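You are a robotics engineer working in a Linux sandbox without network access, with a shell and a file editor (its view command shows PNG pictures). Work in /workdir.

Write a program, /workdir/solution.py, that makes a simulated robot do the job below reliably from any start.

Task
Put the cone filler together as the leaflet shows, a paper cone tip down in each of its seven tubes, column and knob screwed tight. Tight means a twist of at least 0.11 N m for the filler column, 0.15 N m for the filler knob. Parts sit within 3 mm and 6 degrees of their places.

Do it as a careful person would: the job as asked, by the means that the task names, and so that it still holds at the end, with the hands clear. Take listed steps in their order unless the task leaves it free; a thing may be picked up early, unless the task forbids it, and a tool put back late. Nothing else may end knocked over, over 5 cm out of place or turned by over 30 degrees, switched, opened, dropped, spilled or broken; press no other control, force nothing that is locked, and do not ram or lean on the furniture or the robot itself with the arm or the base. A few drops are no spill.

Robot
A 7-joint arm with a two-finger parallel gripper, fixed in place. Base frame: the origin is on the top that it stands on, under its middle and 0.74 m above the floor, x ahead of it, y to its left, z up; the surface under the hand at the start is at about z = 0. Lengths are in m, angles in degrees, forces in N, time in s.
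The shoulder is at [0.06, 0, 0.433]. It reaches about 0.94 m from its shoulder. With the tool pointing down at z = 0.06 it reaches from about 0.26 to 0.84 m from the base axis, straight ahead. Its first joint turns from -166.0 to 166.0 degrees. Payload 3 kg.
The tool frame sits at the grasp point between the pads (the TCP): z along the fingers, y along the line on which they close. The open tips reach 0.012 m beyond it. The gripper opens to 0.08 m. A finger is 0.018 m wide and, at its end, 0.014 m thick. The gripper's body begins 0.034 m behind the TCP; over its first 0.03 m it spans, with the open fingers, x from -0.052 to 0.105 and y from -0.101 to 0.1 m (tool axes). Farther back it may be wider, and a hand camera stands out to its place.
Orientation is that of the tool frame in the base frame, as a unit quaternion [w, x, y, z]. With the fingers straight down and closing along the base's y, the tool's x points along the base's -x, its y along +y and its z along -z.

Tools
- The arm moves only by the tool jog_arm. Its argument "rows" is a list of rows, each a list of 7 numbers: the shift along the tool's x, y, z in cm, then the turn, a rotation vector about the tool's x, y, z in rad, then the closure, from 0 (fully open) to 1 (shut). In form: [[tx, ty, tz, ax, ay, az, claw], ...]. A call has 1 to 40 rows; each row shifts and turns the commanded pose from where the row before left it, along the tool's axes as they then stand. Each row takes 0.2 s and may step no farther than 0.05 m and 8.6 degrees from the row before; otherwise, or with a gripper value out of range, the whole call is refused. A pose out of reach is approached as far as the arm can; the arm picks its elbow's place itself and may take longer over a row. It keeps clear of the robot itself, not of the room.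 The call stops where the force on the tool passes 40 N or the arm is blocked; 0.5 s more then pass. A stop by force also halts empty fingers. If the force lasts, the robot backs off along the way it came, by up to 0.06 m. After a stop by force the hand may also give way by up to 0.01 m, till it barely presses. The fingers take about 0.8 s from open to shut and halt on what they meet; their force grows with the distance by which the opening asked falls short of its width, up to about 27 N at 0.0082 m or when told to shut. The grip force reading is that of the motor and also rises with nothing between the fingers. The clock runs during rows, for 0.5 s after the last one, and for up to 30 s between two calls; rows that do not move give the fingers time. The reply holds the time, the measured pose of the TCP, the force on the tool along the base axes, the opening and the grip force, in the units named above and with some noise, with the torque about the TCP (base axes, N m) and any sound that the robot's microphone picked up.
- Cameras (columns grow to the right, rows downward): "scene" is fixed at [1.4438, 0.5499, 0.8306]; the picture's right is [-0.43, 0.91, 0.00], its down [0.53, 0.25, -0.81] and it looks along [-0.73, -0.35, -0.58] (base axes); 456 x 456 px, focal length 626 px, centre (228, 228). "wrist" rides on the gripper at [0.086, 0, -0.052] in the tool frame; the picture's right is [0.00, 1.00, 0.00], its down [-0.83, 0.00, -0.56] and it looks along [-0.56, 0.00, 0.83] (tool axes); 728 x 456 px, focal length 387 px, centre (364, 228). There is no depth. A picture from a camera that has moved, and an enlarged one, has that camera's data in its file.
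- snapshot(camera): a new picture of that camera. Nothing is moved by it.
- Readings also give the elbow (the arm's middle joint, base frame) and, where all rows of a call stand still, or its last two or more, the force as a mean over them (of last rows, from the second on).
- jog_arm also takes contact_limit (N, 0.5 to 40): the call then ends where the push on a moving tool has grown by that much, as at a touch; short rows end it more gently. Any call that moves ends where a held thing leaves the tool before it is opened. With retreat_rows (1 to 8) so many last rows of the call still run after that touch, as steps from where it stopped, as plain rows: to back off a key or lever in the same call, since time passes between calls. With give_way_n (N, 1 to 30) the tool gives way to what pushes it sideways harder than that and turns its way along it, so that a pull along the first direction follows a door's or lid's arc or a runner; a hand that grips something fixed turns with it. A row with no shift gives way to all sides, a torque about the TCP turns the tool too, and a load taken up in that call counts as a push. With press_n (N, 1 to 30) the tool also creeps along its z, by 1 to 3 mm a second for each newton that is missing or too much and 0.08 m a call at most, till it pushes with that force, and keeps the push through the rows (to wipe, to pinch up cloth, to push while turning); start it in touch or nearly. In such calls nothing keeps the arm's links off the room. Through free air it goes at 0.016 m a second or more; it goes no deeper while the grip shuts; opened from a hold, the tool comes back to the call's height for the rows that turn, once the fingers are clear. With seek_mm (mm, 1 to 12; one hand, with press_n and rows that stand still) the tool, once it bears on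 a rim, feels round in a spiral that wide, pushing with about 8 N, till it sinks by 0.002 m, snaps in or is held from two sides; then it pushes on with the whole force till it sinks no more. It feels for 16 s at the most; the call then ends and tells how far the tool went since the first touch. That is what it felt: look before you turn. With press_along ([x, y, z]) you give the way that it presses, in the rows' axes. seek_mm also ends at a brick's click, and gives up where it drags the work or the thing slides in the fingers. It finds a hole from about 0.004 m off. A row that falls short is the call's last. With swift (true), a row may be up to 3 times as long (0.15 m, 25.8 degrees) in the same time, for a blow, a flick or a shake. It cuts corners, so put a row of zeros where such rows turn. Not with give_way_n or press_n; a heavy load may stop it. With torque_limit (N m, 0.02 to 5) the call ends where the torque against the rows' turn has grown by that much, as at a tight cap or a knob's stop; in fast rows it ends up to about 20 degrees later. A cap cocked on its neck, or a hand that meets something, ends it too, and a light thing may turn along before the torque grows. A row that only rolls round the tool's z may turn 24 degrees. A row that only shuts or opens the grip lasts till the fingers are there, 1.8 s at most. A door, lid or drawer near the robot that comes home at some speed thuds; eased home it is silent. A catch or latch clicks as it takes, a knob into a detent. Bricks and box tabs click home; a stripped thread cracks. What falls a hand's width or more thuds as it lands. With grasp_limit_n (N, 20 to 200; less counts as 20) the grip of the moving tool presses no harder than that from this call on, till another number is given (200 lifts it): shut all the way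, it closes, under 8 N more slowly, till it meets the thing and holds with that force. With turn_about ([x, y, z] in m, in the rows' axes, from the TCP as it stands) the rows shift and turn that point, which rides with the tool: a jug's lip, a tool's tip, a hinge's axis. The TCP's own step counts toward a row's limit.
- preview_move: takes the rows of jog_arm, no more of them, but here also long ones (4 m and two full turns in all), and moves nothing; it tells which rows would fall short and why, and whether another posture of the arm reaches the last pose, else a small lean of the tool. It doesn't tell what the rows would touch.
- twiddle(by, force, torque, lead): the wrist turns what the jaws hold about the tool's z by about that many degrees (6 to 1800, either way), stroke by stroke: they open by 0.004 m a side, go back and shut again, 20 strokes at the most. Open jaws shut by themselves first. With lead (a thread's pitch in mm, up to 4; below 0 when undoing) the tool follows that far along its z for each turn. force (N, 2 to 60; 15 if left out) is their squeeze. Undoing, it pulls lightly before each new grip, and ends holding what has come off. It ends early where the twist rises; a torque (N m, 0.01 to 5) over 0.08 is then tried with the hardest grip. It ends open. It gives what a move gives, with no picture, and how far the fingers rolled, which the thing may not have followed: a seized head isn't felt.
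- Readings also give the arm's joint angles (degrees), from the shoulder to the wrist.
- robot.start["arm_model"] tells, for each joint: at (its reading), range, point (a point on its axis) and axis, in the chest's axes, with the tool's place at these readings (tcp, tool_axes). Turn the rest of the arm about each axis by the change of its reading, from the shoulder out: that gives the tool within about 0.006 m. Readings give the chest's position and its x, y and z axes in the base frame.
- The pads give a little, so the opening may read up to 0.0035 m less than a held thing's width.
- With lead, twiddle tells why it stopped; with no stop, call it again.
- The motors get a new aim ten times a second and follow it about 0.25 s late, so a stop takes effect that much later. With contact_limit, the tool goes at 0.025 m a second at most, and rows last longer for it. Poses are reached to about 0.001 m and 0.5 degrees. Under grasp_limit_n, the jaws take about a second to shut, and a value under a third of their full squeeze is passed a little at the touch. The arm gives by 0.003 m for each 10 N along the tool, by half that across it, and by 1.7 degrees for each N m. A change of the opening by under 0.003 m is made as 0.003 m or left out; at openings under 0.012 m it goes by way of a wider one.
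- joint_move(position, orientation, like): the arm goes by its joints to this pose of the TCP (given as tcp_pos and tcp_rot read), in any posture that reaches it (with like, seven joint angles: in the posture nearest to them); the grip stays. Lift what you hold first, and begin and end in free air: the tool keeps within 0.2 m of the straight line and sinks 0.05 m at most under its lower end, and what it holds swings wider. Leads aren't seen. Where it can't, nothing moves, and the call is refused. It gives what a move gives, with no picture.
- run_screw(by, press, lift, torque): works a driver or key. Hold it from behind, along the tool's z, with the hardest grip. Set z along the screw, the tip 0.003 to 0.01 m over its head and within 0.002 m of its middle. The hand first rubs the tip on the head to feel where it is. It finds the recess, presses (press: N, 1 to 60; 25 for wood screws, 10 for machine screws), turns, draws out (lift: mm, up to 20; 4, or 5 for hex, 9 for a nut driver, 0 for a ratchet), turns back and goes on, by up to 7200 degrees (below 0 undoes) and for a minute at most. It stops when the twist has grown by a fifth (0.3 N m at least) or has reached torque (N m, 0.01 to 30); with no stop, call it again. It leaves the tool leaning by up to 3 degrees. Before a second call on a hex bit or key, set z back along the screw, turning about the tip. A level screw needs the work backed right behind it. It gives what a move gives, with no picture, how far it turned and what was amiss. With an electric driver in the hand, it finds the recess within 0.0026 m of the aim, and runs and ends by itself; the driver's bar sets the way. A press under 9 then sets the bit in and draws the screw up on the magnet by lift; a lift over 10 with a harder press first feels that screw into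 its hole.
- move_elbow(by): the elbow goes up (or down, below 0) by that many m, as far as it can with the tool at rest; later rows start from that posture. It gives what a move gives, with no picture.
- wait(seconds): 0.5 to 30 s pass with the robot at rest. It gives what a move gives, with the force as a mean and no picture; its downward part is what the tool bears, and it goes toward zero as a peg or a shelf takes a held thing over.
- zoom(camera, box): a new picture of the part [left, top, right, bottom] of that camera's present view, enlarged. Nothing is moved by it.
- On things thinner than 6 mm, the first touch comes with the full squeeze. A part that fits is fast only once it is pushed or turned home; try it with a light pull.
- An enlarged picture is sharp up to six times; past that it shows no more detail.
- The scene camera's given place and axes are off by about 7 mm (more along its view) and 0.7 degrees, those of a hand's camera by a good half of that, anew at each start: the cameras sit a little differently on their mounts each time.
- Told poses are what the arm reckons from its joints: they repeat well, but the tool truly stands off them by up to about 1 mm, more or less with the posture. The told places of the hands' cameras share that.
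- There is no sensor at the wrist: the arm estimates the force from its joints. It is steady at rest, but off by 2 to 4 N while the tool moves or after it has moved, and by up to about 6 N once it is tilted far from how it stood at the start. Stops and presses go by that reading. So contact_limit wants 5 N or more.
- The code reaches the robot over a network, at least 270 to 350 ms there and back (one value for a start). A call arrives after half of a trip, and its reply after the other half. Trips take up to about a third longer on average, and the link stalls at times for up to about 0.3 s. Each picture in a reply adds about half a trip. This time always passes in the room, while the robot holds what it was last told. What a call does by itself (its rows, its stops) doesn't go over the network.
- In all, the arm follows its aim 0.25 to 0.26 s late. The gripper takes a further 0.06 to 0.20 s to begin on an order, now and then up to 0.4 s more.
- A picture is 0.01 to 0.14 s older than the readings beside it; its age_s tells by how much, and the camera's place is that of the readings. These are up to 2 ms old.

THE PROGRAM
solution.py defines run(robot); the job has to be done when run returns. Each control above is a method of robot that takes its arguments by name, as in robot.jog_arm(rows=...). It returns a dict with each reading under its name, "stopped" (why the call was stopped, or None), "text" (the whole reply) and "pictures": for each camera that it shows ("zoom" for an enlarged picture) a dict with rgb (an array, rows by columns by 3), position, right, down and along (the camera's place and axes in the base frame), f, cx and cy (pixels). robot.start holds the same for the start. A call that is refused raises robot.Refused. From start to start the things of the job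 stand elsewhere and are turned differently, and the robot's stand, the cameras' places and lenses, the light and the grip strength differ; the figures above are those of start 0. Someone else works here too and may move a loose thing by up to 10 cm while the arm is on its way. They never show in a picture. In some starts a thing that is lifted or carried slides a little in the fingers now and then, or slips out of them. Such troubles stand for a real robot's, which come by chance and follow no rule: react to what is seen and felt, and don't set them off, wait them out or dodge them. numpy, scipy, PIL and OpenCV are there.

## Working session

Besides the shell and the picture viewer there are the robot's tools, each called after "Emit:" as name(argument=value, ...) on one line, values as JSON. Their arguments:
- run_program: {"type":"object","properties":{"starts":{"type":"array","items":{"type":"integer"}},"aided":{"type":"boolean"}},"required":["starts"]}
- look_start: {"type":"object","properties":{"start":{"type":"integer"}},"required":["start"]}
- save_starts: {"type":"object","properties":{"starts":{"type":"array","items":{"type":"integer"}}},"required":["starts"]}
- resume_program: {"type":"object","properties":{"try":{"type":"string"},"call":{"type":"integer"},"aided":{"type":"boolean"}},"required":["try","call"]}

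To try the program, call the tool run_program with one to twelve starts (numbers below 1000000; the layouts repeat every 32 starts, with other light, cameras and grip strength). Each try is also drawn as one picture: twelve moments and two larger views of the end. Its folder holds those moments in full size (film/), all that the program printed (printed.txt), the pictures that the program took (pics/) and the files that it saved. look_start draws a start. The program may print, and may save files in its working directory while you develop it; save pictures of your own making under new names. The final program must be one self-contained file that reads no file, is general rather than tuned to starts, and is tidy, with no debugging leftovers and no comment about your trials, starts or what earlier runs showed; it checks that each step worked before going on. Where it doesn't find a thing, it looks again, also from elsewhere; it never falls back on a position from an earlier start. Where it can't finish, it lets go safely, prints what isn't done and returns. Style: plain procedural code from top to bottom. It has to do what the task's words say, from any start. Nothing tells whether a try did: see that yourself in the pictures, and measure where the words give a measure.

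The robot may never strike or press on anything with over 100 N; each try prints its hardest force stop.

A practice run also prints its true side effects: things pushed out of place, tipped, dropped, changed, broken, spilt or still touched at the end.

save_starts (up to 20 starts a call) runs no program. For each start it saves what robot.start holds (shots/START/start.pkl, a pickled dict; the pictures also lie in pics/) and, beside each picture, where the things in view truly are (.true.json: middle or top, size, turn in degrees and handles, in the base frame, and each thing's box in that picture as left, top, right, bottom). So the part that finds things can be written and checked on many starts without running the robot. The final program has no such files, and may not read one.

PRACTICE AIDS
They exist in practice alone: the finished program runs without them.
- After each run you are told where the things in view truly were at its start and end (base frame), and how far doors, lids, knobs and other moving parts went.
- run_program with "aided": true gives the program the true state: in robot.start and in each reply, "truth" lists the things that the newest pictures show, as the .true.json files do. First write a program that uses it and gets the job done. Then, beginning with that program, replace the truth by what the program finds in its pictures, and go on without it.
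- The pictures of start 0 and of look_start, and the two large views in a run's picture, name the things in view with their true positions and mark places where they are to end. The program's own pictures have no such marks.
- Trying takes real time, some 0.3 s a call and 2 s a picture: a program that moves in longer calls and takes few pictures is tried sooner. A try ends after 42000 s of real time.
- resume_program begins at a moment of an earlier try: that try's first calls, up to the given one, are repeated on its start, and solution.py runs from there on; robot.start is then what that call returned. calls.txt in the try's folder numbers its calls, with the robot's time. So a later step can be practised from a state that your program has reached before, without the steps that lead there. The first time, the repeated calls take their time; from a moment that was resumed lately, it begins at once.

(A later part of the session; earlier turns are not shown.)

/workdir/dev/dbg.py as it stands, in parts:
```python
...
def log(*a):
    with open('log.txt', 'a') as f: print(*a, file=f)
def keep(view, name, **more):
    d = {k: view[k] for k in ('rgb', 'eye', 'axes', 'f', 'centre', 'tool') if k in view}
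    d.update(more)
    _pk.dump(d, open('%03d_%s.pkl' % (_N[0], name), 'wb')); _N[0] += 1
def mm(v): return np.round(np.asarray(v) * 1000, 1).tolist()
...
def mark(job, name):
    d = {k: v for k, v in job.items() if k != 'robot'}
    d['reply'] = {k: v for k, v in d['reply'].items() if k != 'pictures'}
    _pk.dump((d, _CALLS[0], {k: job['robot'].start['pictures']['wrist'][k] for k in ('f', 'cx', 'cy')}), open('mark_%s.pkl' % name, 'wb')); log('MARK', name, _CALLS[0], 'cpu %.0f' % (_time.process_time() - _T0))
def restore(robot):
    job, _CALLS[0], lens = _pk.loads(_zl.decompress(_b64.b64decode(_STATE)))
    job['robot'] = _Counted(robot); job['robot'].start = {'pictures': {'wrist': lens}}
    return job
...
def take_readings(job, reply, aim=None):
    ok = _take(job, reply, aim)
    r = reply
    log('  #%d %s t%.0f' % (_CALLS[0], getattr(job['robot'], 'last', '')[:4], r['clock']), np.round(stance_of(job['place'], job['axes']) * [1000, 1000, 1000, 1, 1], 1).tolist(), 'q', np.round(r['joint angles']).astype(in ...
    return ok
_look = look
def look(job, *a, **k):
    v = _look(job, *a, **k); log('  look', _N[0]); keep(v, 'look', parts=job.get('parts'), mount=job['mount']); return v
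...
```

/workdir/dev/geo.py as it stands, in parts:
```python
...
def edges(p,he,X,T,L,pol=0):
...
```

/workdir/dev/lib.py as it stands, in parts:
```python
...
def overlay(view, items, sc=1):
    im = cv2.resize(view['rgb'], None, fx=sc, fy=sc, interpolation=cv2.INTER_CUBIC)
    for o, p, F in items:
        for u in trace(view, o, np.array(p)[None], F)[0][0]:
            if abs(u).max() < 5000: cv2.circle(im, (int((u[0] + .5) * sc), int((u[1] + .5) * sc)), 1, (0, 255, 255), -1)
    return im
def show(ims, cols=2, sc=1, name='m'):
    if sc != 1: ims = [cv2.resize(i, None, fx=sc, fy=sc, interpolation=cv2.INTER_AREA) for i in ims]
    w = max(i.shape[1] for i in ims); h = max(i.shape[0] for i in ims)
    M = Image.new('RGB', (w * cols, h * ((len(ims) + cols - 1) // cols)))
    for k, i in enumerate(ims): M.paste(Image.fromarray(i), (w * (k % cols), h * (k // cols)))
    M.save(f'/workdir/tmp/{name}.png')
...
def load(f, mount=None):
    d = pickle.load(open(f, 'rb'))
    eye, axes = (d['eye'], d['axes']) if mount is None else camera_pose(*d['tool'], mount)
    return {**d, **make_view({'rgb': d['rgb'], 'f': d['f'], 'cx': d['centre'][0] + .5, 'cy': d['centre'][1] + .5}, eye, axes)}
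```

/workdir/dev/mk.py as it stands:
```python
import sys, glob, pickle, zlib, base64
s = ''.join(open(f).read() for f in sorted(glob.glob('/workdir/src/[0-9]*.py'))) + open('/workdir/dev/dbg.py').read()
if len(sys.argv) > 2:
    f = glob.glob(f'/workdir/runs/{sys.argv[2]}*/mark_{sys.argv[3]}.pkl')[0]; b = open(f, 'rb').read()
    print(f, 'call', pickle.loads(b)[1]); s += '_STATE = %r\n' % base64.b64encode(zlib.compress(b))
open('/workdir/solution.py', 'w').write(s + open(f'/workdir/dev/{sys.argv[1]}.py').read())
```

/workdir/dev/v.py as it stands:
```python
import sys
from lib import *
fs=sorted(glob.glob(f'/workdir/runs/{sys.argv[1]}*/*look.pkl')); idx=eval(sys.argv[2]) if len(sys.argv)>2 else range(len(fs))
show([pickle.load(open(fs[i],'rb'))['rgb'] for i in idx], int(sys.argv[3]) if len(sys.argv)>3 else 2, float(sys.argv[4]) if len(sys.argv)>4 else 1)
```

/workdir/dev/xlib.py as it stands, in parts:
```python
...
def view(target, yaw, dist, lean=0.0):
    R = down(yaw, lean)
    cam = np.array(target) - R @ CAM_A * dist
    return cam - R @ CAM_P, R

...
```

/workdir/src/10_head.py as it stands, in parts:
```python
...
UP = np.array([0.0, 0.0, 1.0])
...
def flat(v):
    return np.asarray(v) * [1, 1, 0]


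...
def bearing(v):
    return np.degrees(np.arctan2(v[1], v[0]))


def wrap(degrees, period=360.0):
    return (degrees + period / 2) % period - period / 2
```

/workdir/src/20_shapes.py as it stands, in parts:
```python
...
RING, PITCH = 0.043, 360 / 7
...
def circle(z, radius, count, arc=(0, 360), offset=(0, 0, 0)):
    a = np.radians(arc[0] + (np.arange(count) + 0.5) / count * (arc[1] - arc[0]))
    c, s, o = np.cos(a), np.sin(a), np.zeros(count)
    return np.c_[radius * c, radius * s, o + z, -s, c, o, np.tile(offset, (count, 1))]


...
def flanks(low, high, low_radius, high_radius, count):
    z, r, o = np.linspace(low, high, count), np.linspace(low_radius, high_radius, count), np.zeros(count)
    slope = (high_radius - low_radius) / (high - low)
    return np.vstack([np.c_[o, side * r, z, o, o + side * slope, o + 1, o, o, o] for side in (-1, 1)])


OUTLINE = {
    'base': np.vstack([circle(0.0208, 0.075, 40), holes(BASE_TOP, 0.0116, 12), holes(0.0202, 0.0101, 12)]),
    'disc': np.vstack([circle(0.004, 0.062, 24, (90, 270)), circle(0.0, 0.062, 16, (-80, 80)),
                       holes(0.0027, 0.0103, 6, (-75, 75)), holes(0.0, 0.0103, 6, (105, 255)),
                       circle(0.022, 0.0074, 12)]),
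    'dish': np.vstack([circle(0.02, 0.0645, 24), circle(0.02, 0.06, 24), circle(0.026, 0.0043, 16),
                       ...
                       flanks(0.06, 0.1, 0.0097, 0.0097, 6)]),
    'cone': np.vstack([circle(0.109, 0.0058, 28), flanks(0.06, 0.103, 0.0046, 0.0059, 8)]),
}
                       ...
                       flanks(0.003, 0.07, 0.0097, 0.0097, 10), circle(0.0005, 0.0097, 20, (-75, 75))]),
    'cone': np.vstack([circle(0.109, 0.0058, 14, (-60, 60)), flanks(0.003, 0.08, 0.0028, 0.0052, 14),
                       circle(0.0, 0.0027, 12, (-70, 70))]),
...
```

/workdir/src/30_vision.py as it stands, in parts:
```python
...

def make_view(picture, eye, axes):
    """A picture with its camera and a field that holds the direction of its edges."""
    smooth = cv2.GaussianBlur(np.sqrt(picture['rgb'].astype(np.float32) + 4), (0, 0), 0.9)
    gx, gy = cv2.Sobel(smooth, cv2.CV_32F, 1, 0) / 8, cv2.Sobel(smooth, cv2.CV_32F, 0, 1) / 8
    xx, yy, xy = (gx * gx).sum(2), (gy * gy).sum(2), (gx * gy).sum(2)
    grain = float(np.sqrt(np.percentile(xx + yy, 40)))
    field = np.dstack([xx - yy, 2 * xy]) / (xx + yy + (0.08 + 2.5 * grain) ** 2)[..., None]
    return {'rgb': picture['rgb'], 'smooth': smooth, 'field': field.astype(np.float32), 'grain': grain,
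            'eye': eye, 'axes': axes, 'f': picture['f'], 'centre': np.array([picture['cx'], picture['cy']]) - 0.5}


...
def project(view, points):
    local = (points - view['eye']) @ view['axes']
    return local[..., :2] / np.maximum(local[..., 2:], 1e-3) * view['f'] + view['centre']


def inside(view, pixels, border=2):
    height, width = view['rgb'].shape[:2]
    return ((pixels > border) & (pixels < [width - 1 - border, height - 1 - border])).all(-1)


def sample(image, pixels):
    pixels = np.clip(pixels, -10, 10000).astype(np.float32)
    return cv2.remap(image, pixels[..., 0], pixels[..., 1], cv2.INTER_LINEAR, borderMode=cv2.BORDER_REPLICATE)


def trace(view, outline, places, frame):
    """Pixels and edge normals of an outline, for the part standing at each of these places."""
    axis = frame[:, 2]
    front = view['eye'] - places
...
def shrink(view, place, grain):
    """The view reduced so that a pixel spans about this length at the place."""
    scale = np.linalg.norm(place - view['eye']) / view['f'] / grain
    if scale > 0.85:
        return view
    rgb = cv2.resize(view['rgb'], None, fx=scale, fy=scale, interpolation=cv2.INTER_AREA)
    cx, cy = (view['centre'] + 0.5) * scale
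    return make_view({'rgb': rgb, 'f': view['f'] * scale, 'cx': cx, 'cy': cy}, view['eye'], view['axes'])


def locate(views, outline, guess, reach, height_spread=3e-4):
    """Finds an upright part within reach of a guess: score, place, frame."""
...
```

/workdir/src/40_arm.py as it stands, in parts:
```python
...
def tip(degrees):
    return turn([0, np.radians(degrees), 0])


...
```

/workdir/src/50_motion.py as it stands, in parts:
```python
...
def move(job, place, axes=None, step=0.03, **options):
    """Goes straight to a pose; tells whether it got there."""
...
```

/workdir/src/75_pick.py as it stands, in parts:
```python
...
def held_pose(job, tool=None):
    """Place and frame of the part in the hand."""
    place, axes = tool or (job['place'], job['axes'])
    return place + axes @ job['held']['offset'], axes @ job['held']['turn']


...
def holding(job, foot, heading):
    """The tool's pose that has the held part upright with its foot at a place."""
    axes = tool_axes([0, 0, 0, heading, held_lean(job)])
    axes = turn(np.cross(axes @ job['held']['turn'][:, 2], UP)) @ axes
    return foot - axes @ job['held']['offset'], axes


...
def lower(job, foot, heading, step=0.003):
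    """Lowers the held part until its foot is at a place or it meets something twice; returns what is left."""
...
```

```bash
cd /workdir; cat runs/027_start1/log.txt | cut -c1-200; cd dev; python3 v.py 027 "[0,2,3,4,5,6]" 2 0.8
```

```text
  #602 jog_ t1184 [70.1, -530.0, 141.3, -270.0, 0.1] q [-68, 30, -19, 129, 24, 24, -196] F [1.3, -1.7, -1.5] M [0.06, 0.04, -0.25] w 0.0296 35.3  
  #603 jog_ t1186 [70.1, -530.0, 141.4, -270.0, 0.1] q [-68, 30, -19, 129, 24, 24, -196] F [1.3, -1.7, -0.1] M [0.04, 0.02, -0.24] w 0.0397 0.1  
  #604 jog_ t1187 [70.4, -530.1, 201.2, -270.0, 0.2] q [-64, 21, -24, 131, 17, 30, -191] F [-0.9, -0.2, -2.1] M [-0.06, -0.05, -0.3] w 0.0397 0.0  
  look 0
DISH 0.64 [0.6, 0.2, 0.3] 0.3524682800462635
  #606 jog_ t1190 [70.0, -530.3, 201.1, 89.5, 0.1] q [-64, 22, -24, 131, 17, 30, -191] F [-1.0, -0.4, -2.5] M [-0.06, -0.06, -0.29] w 0.0437 0.1  
grips [(np.float64(6.2), [-233.0, 0.0]), (np.float64(8.2), [-221.0, 0.0]), (np.float64(20.3), [-209.0, 0.0])]
  #607 join t1191 [70.1, -529.1, 280.1, -269.9, 0.1] q [-67, 10, -22, 131, 6, 40, -183] F [-0.5, -0.2, 0.6] M [-0.14, -0.03, -0.21] w 0.0437 0.0  
  #608 join t1193 [197.4, -600.2, 270.0, -232.9, -0.2] q [-77, 23, 0, 112, 0, 45, -204] F [-1.1, 0.7, -0.8] M [-0.27, -0.03, -0.21] w 0.0437 0.0  
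  #609 join t1195 [196.7, -599.3, 89.6, -233.1, -0.1] q [-84, 45, 7, 109, -10, 27, -197] F [-0.4, 0.2, 0.3] M [-0.19, -0.08, -0.22] w 0.0437 0.0  
  look 1
sight knob 0.94 [0.4, 0.2, 1.2] [196.9, -599.6, 1.2]
  #611 jog_ t1196 [197.2, -599.6, 50.4, -233.1, -0.1] q [-86, 50, 8, 106, -15, 25, -194] F [-0.5, 0.8, 0.4] M [-0.22, 0.09, -0.14] w 0.0437 0.0  
  look 2
sight knob 0.91 [-0.7, 0.9, -0.3] [196.2, -598.6, 0.9]
  #613 jog_ t1200 [196.8, -598.6, 20.7, -233.1, 0.1] q [-86, 55, 8, 103, -16, 23, -194] F [-0.1, 0.3, 0.3] M [-0.09, -0.03, -0.04] w 0.0437 0.0  
  #614 jog_ t1201 [196.7, -598.5, 20.7, -233.1, 0.1] q [-86, 55, 8, 103, -16, 23, -194] F [-0.2, 0.2, 0.2] M [-0.1, -0.05, -0.02] w 0.0302 35.1  
  #615 jog_ t1203 [196.4, -598.3, 55.6, -233.1, -0.1] q [-87, 50, 9, 106, -16, 25, -194] F [-0.7, 0.6, -1.2] M [-0.06, -0.02, -0.22] w 0.0302 35.0  
  look 3
held [0.1, -0.2, 0.3] [-0.13  2.19  0.01] 0.62 offset [0.6, -0.1, 20.1] score [0.47]
MARK picked 616 cpu 1
ends [(np.float64(1.2), [-89.0, -2.0]), (np.float64(1.3), [-101.0, -2.0]), (np.float64(1.3), [-77.0, -2.0])]
  #617 join t1206 [195.8, -598.3, 235.7, -233.4, 0.1] q [-96, 27, 19, 113, -13, 41, -195] F [-0.8, -0.7, -1.5] M [-0.04, -0.18, -0.23] w 0.0302 34.7  
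  #618 join t1207 [187.9, -594.0, 279.6, -246.7, -0.2] q [-99, 22, 22, 114, -12, 46, -183] F [1.2, 0.0, -1.8] M [0.0, 0.1, -0.16] w 0.0302 35.0  
  #619 join t1212 [70.5, -530.0, 279.9, -88.7, -1.9] q [-78, 9, -11, 132, 3, 37, -2] F [2.5, -0.1, -0.5] M [0.0, 0.27, -0.14] w 0.0302 34.7  
  #620 join t1214 [70.5, -529.9, 205.0, -88.7, -2.1] q [-81, 19, -7, 133, 5, 27, -4] F [-1.2, 0.3, 0.1] M [-0.17, -0.18, -0.12] w 0.0302 35.1  
  look 4
held [0.1, -0.3, 0.0] [-0.01  0.13  0.01] 0.59 offset [0.8, -0.4, 20.1] score [0.56]
DISH 0.67 [-0.1, -0.4, -0.3]
MARK above 621 cpu 1
  #622 jog_ t1216 [70.1, -530.8, 177.4, -88.7, -2.1] q [-81, 23, -7, 132, 6, 23, -5] F [-1.0, 0.6, -0.2] M [-0.13, -0.12, -0.16] w 0.0302 34.5  
  look 5
held [0.1, 0.1, -0.1] [ 0.05 -0.22  0.01] 0.66 offset [0.7, -0.3, 20.0] score [0.5]
DISH 0.51 [-0.6, -1.0, 0.2]
  #624 jog_ t1218 [70.1, -529.9, 170.8, -88.7, -2.0] q [-82, 24, -7, 132, 7, 22, -5] F [-2.1, 3.1, 1.4] M [-0.07, -0.16, -0.18] w 0.0302 35.1 NOT stopped in row 5: the force on the tool changed by as 
  #625 jog_ t1219 [70.2, -530.2, 171.0, -88.7, -2.2] q [-81, 24, -7, 132, 7, 22, -5] F [-2.7, 1.9, -0.1] M [0.02, -0.09, -0.25] w 0.0302 35.3  
  #626 jog_ t1221 [70.2, -530.3, 170.5, -88.7, -2.0] q [-81, 24, -7, 132, 7, 22, -5] F [-0.3, 1.4, 1.0] M [0.1, 0.01, -0.15] w 0.0302 34.7 NOT stopped in row 3: the force on the tool changed by as muc
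  #627 jog_ t1222 [70.3, -530.3, 172.0, -88.7, -1.9] q [-81, 23, -7, 132, 6, 23, -5] F [-1.4, 3.1, -1.1] M [0.06, 0.09, -0.28] w 0.0302 35.3  
left 0.010476934595656101
foot [69.9, -530.2, 152.0]
  look 6
held [0.0, -0.1, -0.5] [-0.28 -0.32  0.04] 0.67 offset [0.6, -0.3, 19.5] score [0.37]
MARK on 628 cpu 2
```

View /workdir/tmp/m.png

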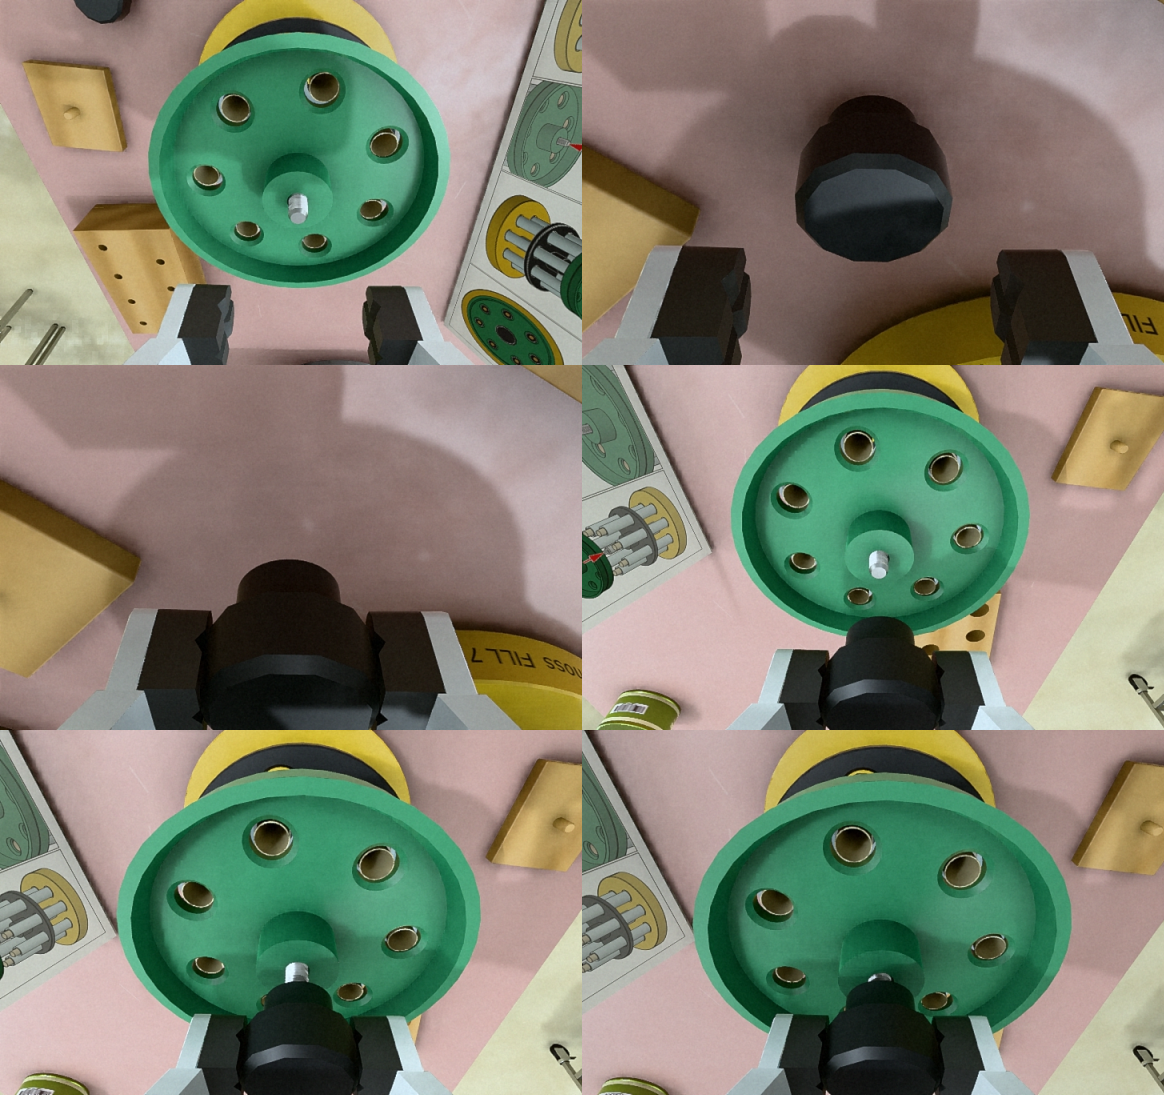

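```bash
cd /workdir; cat > dev/x14.py <<'EOF'
def run(robot):
    job = restore(robot); robot = job['robot']
    base = job['parts'][0]; knob = job['held']; h = job['h']
    dish = next(p for p in job['parts'] if p['kind'] == 'dish')
    knob.update(offset=np.array([0, 0, 0.02]), turn=tip(180))
    move(job, *holding(job, flat(base['place']) + UP * 0.17, h))
    v = look(job, job['place'] - UP * 0.03, 1.0)
    sc, p, F = locate([v], OUTLINE['dish'], dish['place'], 0.004, 0.001); log('DISH', round(sc, 2), mm(p - dish['place']), mm(p))
    v = look(job, job['place'] - UP * 0.03, 2.5)
    move(job, *holding(job, flat(p) + UP * 0.155, h))
    v = look(job, job['place'] - UP * 0.03, 2.5)
    log('left', lower(job, flat(p) + UP * 0.14, h, 0.002))
    log('foot', mm(held_pose(job)[0]))
    r = robot.jog_arm(rows=[[0] * 6 + [1]] * 5, press_n=8, seek_mm=3); take_readings(job, r)
    log('foot', mm(held_pose(job)[0]))
    v = look(job, job['place'] - UP * 0.03, 2.5)
    mark(job, 'on')
    r = robot.twiddle(by=1800, force=20, torque=0.2, lead=1.25); take_readings(job, r)
    v = look(job, job['place'] - UP * 0.03, 2.5)
    mark(job, 'tw')
EOF
python3 dev/mk.py x14 027 on
```

```text
/workdir/runs/027_start1/mark_on.pkl call 628
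```

Emit:
resume_program(try="027_start1", call=628)

```text
start 1: the program ran to its end; ended at 1318 s after 13 calls; force stops 0; side effects: none; picture: runs/028_start1/film.png
truly, at the start (base frame, m): filler base middle [0.07, -0.529, 0.017], turned 13.0 degrees; guide disc middle [-0.017, -0.754, 0.011], turned -25.0 degrees; cone tube middle [0.196, -0.81, 0.059], turned 98.0 degrees; paper cone middle [0.254, -0.393, 0.061], turned 92.0 degrees; cone tube middle [0.19, -0.768, 0.059], turned 98.0 degrees; paper cone middle [0.252, -0.351, 0.061], turned 92.0 degrees; cone tube middle [0.184, -0.726, 0.059], turned 98.0 degrees; paper cone middle [0.25, -0.309, 0.061], turned 92.0 degrees; cone tube middle [0.179, -0.685, 0.059], turned 98.0 degrees; paper cone middle [0.249, -0.267, 0.061], turned 92.0 degrees; cone tube middle [0.143, -0.796, 0.059], turned 98.0 degrees; paper cone middle [0.203, -0.374, 0.061], turned 92.0 degrees; cone tube middle [0.138, -0.754, 0.059], turned 98.0 degrees; paper cone middle [0.201, -0.332, 0.061], turned 92.0 degrees; cone tube middle [0.132, -0.712, 0.059], turned 98.0 degrees; paper cone middle [0.2, -0.29, 0.061], turned 92.0 degrees
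truly, at the end (base frame, m): filler base middle [0.07, -0.529, 0.017], turned 13.0 degrees; guide disc middle [0.071, -0.529, 0.073], turned 64.0 degrees; cone tube middle [0.097, -0.562, 0.063], turned -111.0 degrees; paper cone middle [0.097, -0.497, 0.069], turned 72.0 degrees; cone tube middle [0.032, -0.547, 0.063], turned -94.0 degrees; paper cone middle [0.033, -0.51, 0.069], turned 22.0 degrees; paper cone middle [0.06, -0.573, 0.069], turned 113.0 degrees; cone tube middle [0.113, -0.53, 0.063], turned 22.0 degrees; paper cone middle [0.097, -0.564, 0.069], turned 56.0 degrees; cone tube middle [0.06, -0.571, 0.063], turned -135.0 degrees; paper cone middle [0.115, -0.531, 0.069], turned 129.0 degrees; paper cone middle [0.06, -0.488, 0.069], turned 94.0 degrees; paper cone middle [0.032, -0.547, 0.069], turned -10.0 degrees; filling dish middle [0.07, -0.53, 0.129], turned -89.0 degrees; filler knob middle [0.07, -0.529, 0.159], turned -155.0 degrees; peg block middle [0.249, -0.518, 0.011], turned 85.0 degrees
```

```bash
cd /workdir; cat runs/028_start1/log.txt | cut -c1-400; cd dev; python3 v.py 028 "[1,2,3,4]" 2 0.8
```

```text
  #629 jog_ t1224 [70.5, -531.3, 190.5, -89.0, -0.3] q [-81, 21, -8, 131, 6, 28, -4] F [0.7, 1.0, -0.7] M [-0.16, -0.01, -0.25] w 0.0302 34.8  
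  look 0
DISH 0.55 [0.2, -0.2, 0.3] [70.5, -530.7, 116.3]
  look 1
  #632 jog_ t1226 [70.4, -531.3, 174.6, -89.0, -0.3] q [-81, 24, -7, 131, 7, 26, -4] F [1.4, 0.5, 0.4] M [-0.1, 0.05, -0.11] w 0.0302 35.1  
  look 2
  #634 jog_ t1228 [70.2, -531.1, 171.3, -89.0, -0.3] q [-81, 24, -7, 131, 7, 25, -5] F [-0.2, 1.1, 0.4] M [-0.01, -0.1, -0.17] w 0.0302 35.0 NOT stopped in row 5: the force on the tool changed by as much as was asked; the commanded pose now lies on the row's line, as far along as the tool got
  #635 jog_ t1229 [70.1, -531.2, 173.3, -89.0, -0.3] q [-81, 24, -7, 131, 7, 26, -5] F [0.0, -0.2, -0.4] M [-0.02, -0.09, -0.24] w 0.0302 35.0  
  #636 jog_ t1231 [70.2, -531.3, 171.5, -89.0, -0.3] q [-81, 24, -7, 131, 7, 25, -5] F [-0.2, 0.9, 1.2] M [-0.12, -0.18, -0.18] w 0.0302 35.3 NOT stopped in row 3: the force on the tool changed by as much as was asked; the commanded pose now lies on the row's line, as far along as the tool got
  #637 jog_ t1232 [70.3, -531.1, 173.9, -89.0, -0.3] q [-81, 24, -7, 131, 7, 26, -5] F [-1.0, -0.3, -0.9] M [-0.02, -0.24, -0.23] w 0.0302 34.8  
left 0.011500400088019364
foot [70.2, -531.2, 153.9]
  TEXT jog_arm mean force: [-0.09, 1.1, 7.42] | joints allow a turn about the tool's z of: [160.0, -250.0] | the tool went since the first touch: [0.0, 0.0015, -0.0008]
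  #638 jog_ t1250 [70.2, -529.6, 170.4, -89.0, -1.0] q [-80, 24, -8, 132, 8, 24, -6] F [-0.4, -0.8, 5.1] M [-0.14, 0.1, -0.21] w 0.0302 35.0 NOT 
foot [70.2, -529.9, 150.4]
  look 3
MARK on 639 cpu 0
  TEXT twiddle mean force: [0.63, 0.83, 0.21] | fingers rolled: 1040.0 | strokes: 7
  #640 twid t1317 [69.7, -529.7, 166.3, -229.5, -0.2] q [-38, 37, -48, 128, 49, 36, 108] F [0.6, 0.8, 0.2] M [-0.15, 0.06, -0.16] w 0.0475 0.0 NOT 
  look 4
MARK tw 641 cpu 0
```

View /workdir/tmp/m.png

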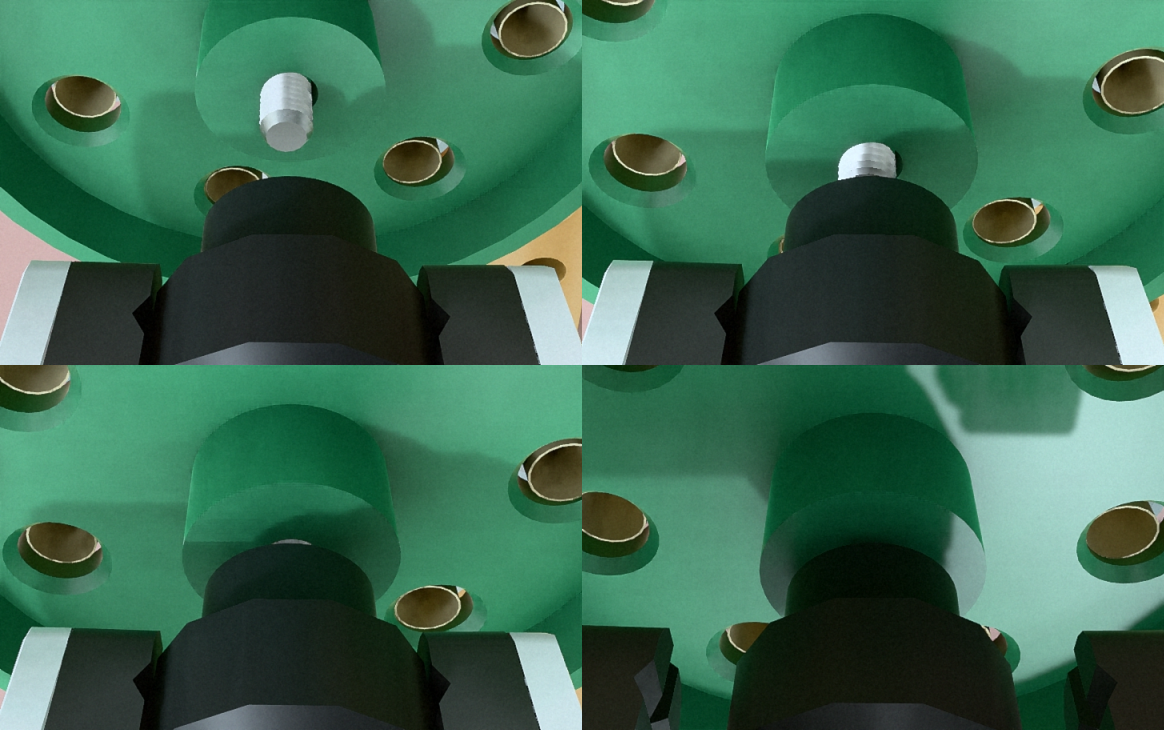

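```bash
cd /workdir; cat > dev/x15.py <<'EOF'
def run(robot):
    job = restore(robot); robot = job['robot']
    base = job['parts'][0]; knob = job['held']; h = job['h']
    dish = next(p for p in job['parts'] if p['kind'] == 'dish')
    for k in range(3):
        r = robot.twiddle(by=1800, force=20, torque=0.2, lead=1.25); take_readings(job, r); log(r['text'])
        v = look(job, job['place'] - UP * 0.03, 1.0)
        sc, p, F = locate([v], OUTLINE['dish'], dish['place'], 0.004, 0.001); log('DISH', round(sc, 2), mm(p - dish['place']), wrap(bearing(F[:, 0]) - bearing(base['frame'][:, 0]), PITCH))
        mark(job, 'tw%d' % k)
        if 'twist' in r['text'] or 'tight' in r['text']: break
EOF
python3 dev/mk.py x15 028 tw
```

```text
/workdir/runs/028_start1/mark_tw.pkl call 641
```

Emit:
resume_program(try="028_start1", call=641)

```text
start 1: the program ran to its end; ended at 1421 s after 4 calls; force stops 0; side effects: none; picture: runs/029_start1/film.png
truly, at the start (base frame, m): filler base middle [0.07, -0.529, 0.017], turned 13.0 degrees; guide disc middle [-0.017, -0.754, 0.011], turned -25.0 degrees; cone tube middle [0.196, -0.81, 0.059], turned 98.0 degrees; paper cone middle [0.254, -0.393, 0.061], turned 92.0 degrees; cone tube middle [0.19, -0.768, 0.059], turned 98.0 degrees; paper cone middle [0.252, -0.351, 0.061], turned 92.0 degrees; cone tube middle [0.184, -0.726, 0.059], turned 98.0 degrees; paper cone middle [0.25, -0.309, 0.061], turned 92.0 degrees; cone tube middle [0.179, -0.685, 0.059], turned 98.0 degrees; paper cone middle [0.249, -0.267, 0.061], turned 92.0 degrees; cone tube middle [0.143, -0.796, 0.059], turned 98.0 degrees; paper cone middle [0.203, -0.374, 0.061], turned 92.0 degrees; cone tube middle [0.138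, -0.754, 0.059], turned 98.0 degrees; paper cone middle [0.201, -0.332, 0.061], turned 92.0 degrees; cone tube middle [0.132, -0.712, 0.059], turned 98.0 degrees; paper cone middle [0.2, -0.29, 0.061], turned 92.0 degrees
truly, at the end (base frame, m): filler base middle [0.07, -0.529, 0.017], turned 13.0 degrees; guide disc middle [0.07, -0.529, 0.073], turned 63.0 degrees; cone tube middle [0.097, -0.562, 0.063], turned -112.0 degrees; paper cone middle [0.097, -0.497, 0.069], turned 69.0 degrees; paper cone middle [0.033, -0.509, 0.069], turned 22.0 degrees; cone tube middle [0.061, -0.487, 0.063], turned 161.0 degrees; paper cone middle [0.059, -0.572, 0.069], turned 109.0 degrees; cone tube middle [0.113, -0.529, 0.063], turned 22.0 degrees; paper cone middle [0.095, -0.564, 0.069], turned 60.0 degrees; cone tube middle [0.06, -0.571, 0.063], turned -135.0 degrees; paper cone middle [0.114, -0.531, 0.069], turned 126.0 degrees; paper cone middle [0.061, -0.488, 0.069], turned 92.0 degrees; cone tube middle [0.097, -0.495, 0.063], turned -118.0 degrees; paper cone middle [0.032, -0.546, 0.069], turned -11.0 degrees; filling dish middle [0.07, -0.529, 0.129], turned -89.0 degrees; filler knob middle [0.07, -0.529, 0.155], turned 172.0 degrees
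```

```bash
cd /workdir; cat runs/029_start1/log.txt | cut -c1-400; cd dev; python3 v.py 029 "range(len(fs))" 2 0.8
```

```text
  TEXT twiddle mean force: [-0.4, 0.24, -0.69] | fingers rolled: 900.0 | strokes: 6
  #642 twid t1383 [70.1, -529.7, 161.1, -229.8, -0.1] q [-36, 40, -49, 127, 52, 37, 106] F [-0.5, 0.4, -0.7] M [-0.18, -0.03, -0.13] w 0.0468 0.1 NOT 
clock: 1382.9
tcp_pos: [0.0701, -0.5297, 0.1611]
tcp_rot: [0.001, 0.907, -0.421, -0.001]
contact_force: [-0.5, 0.4, -0.7]
mean force: [-0.4, 0.24, -0.69]
moment: [-0.18, -0.03, -0.13]
gripper_width: 0.0468
finger_force: 0.1
joint angles: [-36.1, 39.6, -49.4, 126.8, 52.4, 37.3, 105.8]
elbow: [0.2192, -0.1939, 0.6419]
chest position: [0.0001, 0.0, 0.433]
chest axes: [[1.0, 0.0, 0.0], [0.0, 1.0, 0.0], [0.0, 0.0, 1.0]]
fingers rolled: 900.0
strokes: 6
  look 0
DISH 0.4 [0.1, 0.5, -0.2] 0.7782434615637577
MARK tw0 643 cpu 0
  TEXT twiddle mean force: [0.04, -0.19, -0.55] | fingers rolled: 195.0 | strokes: 4 | stopped: the twist at the wrist rose to the torque asked for
  #644 twid t1420 [69.9, -529.9, 159.4, -88.5, -0.2] q [-60, 29, -26, 130, 26, 27, -19] F [0.0, -0.1, -0.6] M [-0.08, 0.02, -0.13] w 0.0477 0.0 NOT the twist at the wrist rose to the torque asked for
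clock: 1420.2
tcp_pos: [0.0699, -0.5299, 0.1594]
tcp_rot: [-0.004, 0.698, 0.716, -0.006]
contact_force: [0.0, -0.1, -0.6]
mean force: [0.04, -0.19, -0.55]
moment: [-0.08, 0.02, -0.13]
gripper_width: 0.0477
finger_force: 0.0
joint angles: [-59.7, 28.7, -26.3, 129.6, 26.4, 26.6, -18.6]
elbow: [0.138, -0.2059, 0.6749]
chest position: [0.0001, 0.0, 0.433]
chest axes: [[1.0, 0.0, 0.0], [0.0, 1.0, 0.0], [0.0, 0.0, 1.0]]
fingers rolled: 195.0
strokes: 4
stopped: the twist at the wrist rose to the torque asked for
  look 1
DISH 0.38 [-0.4, 0.0, -0.0] 0.898045889032133
MARK tw1 645 cpu 1
```

View /workdir/tmp/m.png

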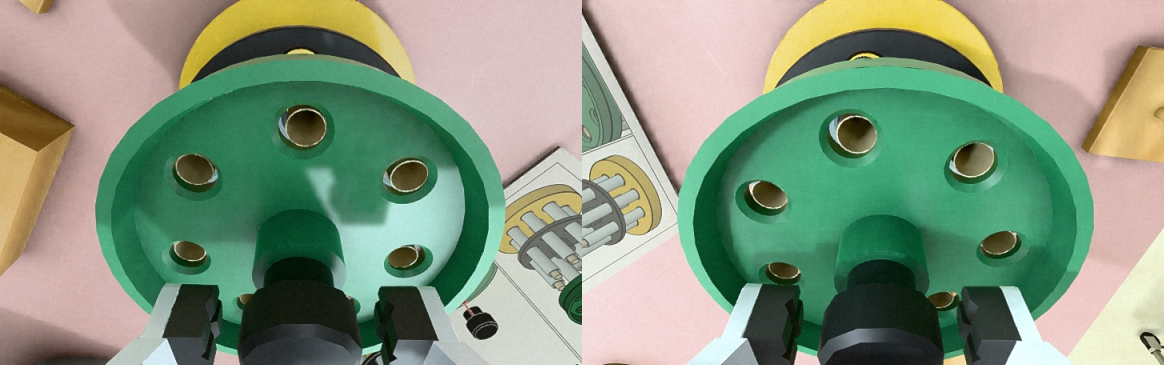

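```bash
cd /workdir/dev; cat > t8.py <<'EOF'
from lib import *
np.set_printoptions(precision=2, suppress=True)
def V(r,i): return load(glob.glob(f'/workdir/runs/{r}*/{i:03d}_look.pkl')[0])
cases=[('024',0,1,[.252,-.351]),('024',4,5,[.2,-.29]),('024',8,9,[.25,-.309]),('024',12,13,[.249,-.267]),('023',10,11,[.201,-.332])]
for rad in (0.0054,0.0056,0.0058,0.006):
    o=np.vstack([circle(0.109, rad, 28), flanks(0.06, 0.103, 0.0046, 0.0059, 8)])
    print(rad)
    for r,a,b,p in cases:
        g=np.array([*p,.006]); va,vb=V(r,a),V(r,b)
        out=[]
        for vs in ([va],[vb],[va,vb]):
            s,q,_=locate(vs,o,g,0.004,0.001); out.append('%.2f %s'%(s,(q-g)*1000))
        print('   ',out)
v=V('024',9); v2=V('024',15)
show([overlay(v,[],1)[100:400,200:520],overlay(v2,[],1)[150:456,100:500]],2,2)
EOF
python3 t8.py
```

```text
0.0054
    ['0.90 [ 0.47 -0.3   0.65]', '0.80 [0.15 1.45 1.9 ]', '0.86 [ 0.49 -0.41  0.51]']
    ['0.79 [ 0.03 -1.17 -0.11]', '0.86 [-1.37 -1.56  0.77]', '0.82 [ 0.35 -1.27 -0.67]']
    ['0.88 [ 0.6  -0.55  1.13]', '0.90 [0.23 0.26 1.17]', '0.89 [ 0.65 -1.39 -0.07]']
    ['0.81 [ 0.22 -0.99  0.07]', '0.84 [-0.86  0.57  1.8 ]', '0.82 [ 0.25 -0.91  0.09]']
    ['0.86 [ 0.47 -0.27  0.78]', '0.83 [-0.47  0.61  1.48]', '0.84 [ 0.41 -0.38  0.63]']
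0.0056
    ['0.89 [ 0.66 -2.04 -1.51]', '0.80 [ 0.49 -1.13 -0.29]', '0.84 [ 0.52 -1.12 -0.3 ]']
    ['0.76 [ 0.92 -1.21 -1.17]', '0.87 [ 0.48 -1.55 -0.8 ]', '0.81 [ 0.52 -1.51 -0.85]']
    ['0.87 [ 0.83 -2.17 -0.9 ]', '0.89 [ 0.46 -1.35 -0.29]', '0.88 [ 0.79 -2.36 -1.14]']
    ['0.81 [ 0.97 -2.03 -1.85]', '0.83 [ 0.54 -1.26 -0.61]', '0.81 [ 0.62 -1.44 -0.83]']
    ['0.84 [ 1.11 -1.75 -1.21]', '0.82 [ 0.58 -1.61 -0.63]', '0.83 [ 0.8  -1.05 -0.23]']
0.0058
    ['0.85 [ 0.73 -1.4  -1.07]', '0.77 [ 0.68 -2.67 -1.59]', '0.80 [ 0.7  -1.79 -0.83]']
    ['0.80 [ 0.49 -1.21 -0.09]', '0.87 [ 2.13 -1.64 -2.21]', '0.80 [ 1.75 -1.58 -1.88]']
    ['0.85 [ 0.71 -1.03  1.01]', '0.88 [ 0.76 -3.45 -2.14]', '0.87 [ 0.85 -3.14 -1.93]']
    ['0.74 [ 0.46 -1.32  0.01]', '0.84 [ 1.71 -2.89 -2.72]', '0.78 [ 1.39 -2.44 -2.11]']
    ['0.82 [ 0.74 -0.85  0.48]', '0.81 [ 1.05 -2.4  -1.4 ]', '0.81 [ 0.96 -1.96 -0.99]']
0.006
    ['0.82 [ 0.81 -2.38 -2.35]', '0.70 [ 0.63 -2.06 -0.81]', '0.76 [ 0.82 -2.46 -1.58]']
    ['0.79 [ 1.09 -1.23 -0.92]', '0.82 [ 1.5  -1.59 -1.35]', '0.80 [ 1.72 -1.37 -1.67]']
    ['0.83 [ 0.91 -2.17 -0.46]', '0.82 [ 0.84 -2.82 -1.83]', '0.84 [ 1.08 -4.05 -2.77]']
    ['0.73 [ 1.04 -2.07 -1.4 ]', '0.73 [ 1.48 -2.28 -1.86]', '0.75 [ 1.68 -2.98 -3.03]']
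    ['0.79 [ 1.08 -1.62 -0.54]', '0.81 [ 1.68 -3.45 -2.5 ]', '0.80 [ 1.42 -2.82 -1.99]']
```

View /workdir/tmp/m.png

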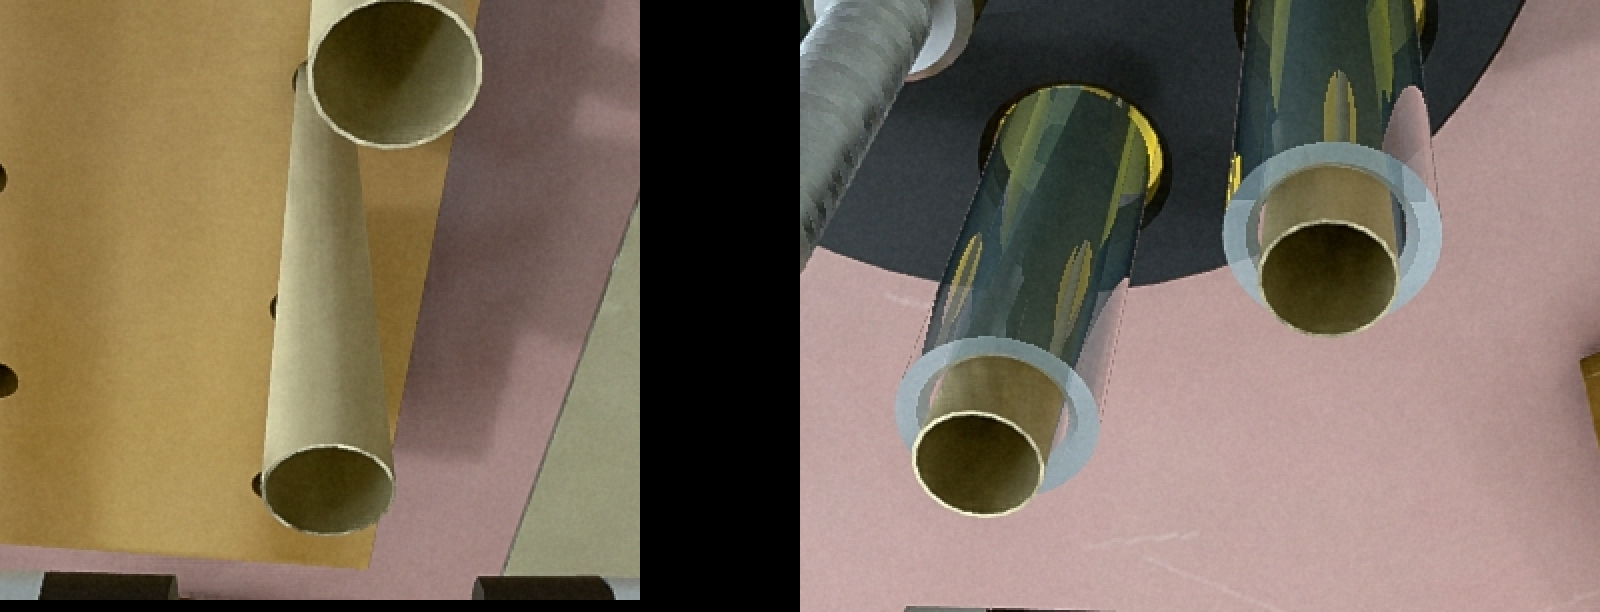

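```bash
cd /workdir; cp -r src src_v1; python3 - <<'EOF'
import re
def sub(f, a, b):
    s = open(f).read(); assert a in s, (f, a); open(f, 'w').write(s.replace(a, b))
sub('src/20_shapes.py', "circle(0.109, 0.0058, 28)", "circle(0.109, 0.0055, 28)")
sub('src/20_shapes.py', "circle(0.109, 0.0058, 14, (-60, 60))", "circle(0.109, 0.0056, 14, (-60, 60))")
# blind regions
sub('src/30_vision.py', '''def make_view(picture, eye, axes):
    """A picture with its camera and a field that holds the direction of its edges."""
''', '''def make_view(picture, eye, axes, blind=()):
    """A picture with its camera and a field that holds the direction of its edges.

    blind lists clouds of points: what lies behind them in the picture is left out.
    """
''')
sub('src/30_vision.py', '''    return {'rgb': picture['rgb'], 'smooth': smooth, 'field': field.astype(np.float32), 'grain': grain,
            'eye': eye, 'axes': axes, 'f': picture['f'], 'centre': np.array([picture['cx'], picture['cy']]) - 0.5}
''', '''    view = {'rgb': picture['rgb'], 'smooth': smooth, 'field': field.astype(np.float32), 'grain': grain,
            'eye': eye, 'axes': axes, 'f': picture['f'], 'centre': np.array([picture['cx'], picture['cy']]) - 0.5,
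            'blind': blind, 'clear': np.pad(np.ones(np.array(xx.shape) - 4, np.float32), 2)}
    for cloud in blind:
        cv2.fillConvexPoly(view['clear'], cv2.convexHull(np.clip(project(view, cloud), -9000, 9000).astype(np.int32)), 0)
    return view
''')
sub('src/30_vision.py', '''def inside(view, pixels, border=2):
    height, width = view['rgb'].shape[:2]
    return ((pixels > border) & (pixels < [width - 1 - border, height - 1 - border])).all(-1)


def sample(image, pixels):
    pixels = np.clip(pixels, -10, 10000).astype(np.float32)
    return cv2.remap(image, pixels[..., 0], pixels[..., 1], cv2.INTER_LINEAR, borderMode=cv2.BORDER_REPLICATE)
''', '''def sample(image, pixels):
    pixels = np.clip(pixels, -10, 10000).astype(np.float32)
    return cv2.remap(image, pixels[..., 0], pixels[..., 1], cv2.INTER_LINEAR, borderMode=cv2.BORDER_REPLICATE)


def inside(view, pixels):
    return sample(view['clear'], pixels).reshape(pixels.shape[:-1]) > 0.99
''')
sub('src/30_vision.py', "view['eye'], view['axes'])\n\n\ndef locate", "view['eye'], view['axes'], view['blind'])\n\n\ndef locate")
sub('dev/lib.py', "eye, axes)}", "eye, axes, d.get('blind', ()))}")
sub('dev/dbg.py', "'centre', 'tool')", "'centre', 'tool', 'blind')")
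EOF
cat src/60_survey.py | head -5; python3 - <<'EOF'
import json,glob,numpy as np
for i in range(16):
    t=json.load(open(f'/workdir/shots/{i}/pics/000_scene.true.json'))['things']
    def r(n): 
        v=[np.hypot(*x['centre'][:2]) for x in t if x['name']==n]
        return '%s %.2f-%.2f(%d)'%(n.split()[-1],min(v),max(v),len(v)) if v else ''
    b=[x for x in t if x['name']=='filler base'][0]['centre']
    print(i, b[:2], r('filler base'), r('cone tube'), r('paper cone'), r('guide disc'))
EOF
```

```text
# ---------------------------------------------------------------- finding things

# For each part: the colour that gives it away, at which height and over which radius, the share
0 [0.488, 0.069] base 0.49-0.49(1) tube 0.73-0.85(7) cone 0.32-0.43(7) disc 0.73-0.73(1)
1 [0.07, -0.529] base 0.53-0.53(1) tube 0.71-0.83(7) cone 0.35-0.47(7) disc 0.75-0.75(1)
2 [0.267, -0.371] base 0.46-0.46(1) tube 0.60-0.72(7) cone 0.24-0.36(7) disc 0.71-0.71(1)
3 [0.451, -0.028] base 0.45-0.45(1) tube 0.20-0.30(7) cone 0.68-0.80(7) disc 0.25-0.25(1)
4 [0.275, 0.399] base 0.48-0.48(1) tube 0.66-0.77(7) cone 0.25-0.35(6) disc 0.67-0.67(1)
5 [0.471, 0.069] base 0.48-0.48(1) tube 0.73-0.85(7) cone 0.25-0.36(7) disc 0.79-0.79(1)
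6 [0.428, -0.12] base 0.44-0.44(1) tube 0.28-0.40(7) cone 0.71-0.83(7) 
7 [0.541, 0.013] base 0.54-0.54(1) tube 0.74-0.85(7) cone 0.37-0.50(7) disc 0.72-0.72(1)
8 [0.09, -0.528] base 0.54-0.54(1) tube 0.74-0.85(7) cone 0.27-0.38(7) disc 0.76-0.76(1)
9 [0.5, -0.032] base 0.50-0.50(1) tube 0.67-0.79(7) cone 0.26-0.37(7) disc 0.77-0.77(1)
10 [0.526, 0.047] base 0.53-0.53(1) tube 0.72-0.84(7) cone 0.26-0.37(7) disc 0.82-0.82(1)
11 [0.028, -0.448] base 0.45-0.45(1) tube 0.64-0.76(7) cone 0.31-0.42(7) disc 0.68-0.68(1)
12 [0.428, -0.12] base 0.44-0.44(1) tube 0.21-0.32(7) cone 0.68-0.79(7) disc 0.23-0.23(1)
13 [0.507, 0.032] base 0.51-0.51(1) tube 0.74-0.87(7) cone 0.29-0.38(7) disc 0.70-0.70(1)
14 [0.026, -0.507] base 0.51-0.51(1) tube 0.75-0.87(7) cone 0.34-0.45(7) disc 0.80-0.80(1)
15 [0.479, 0.09] base 0.49-0.49(1) tube 0.74-0.86(7) cone 0.24-0.36(7) disc 0.67-0.67(1)
```

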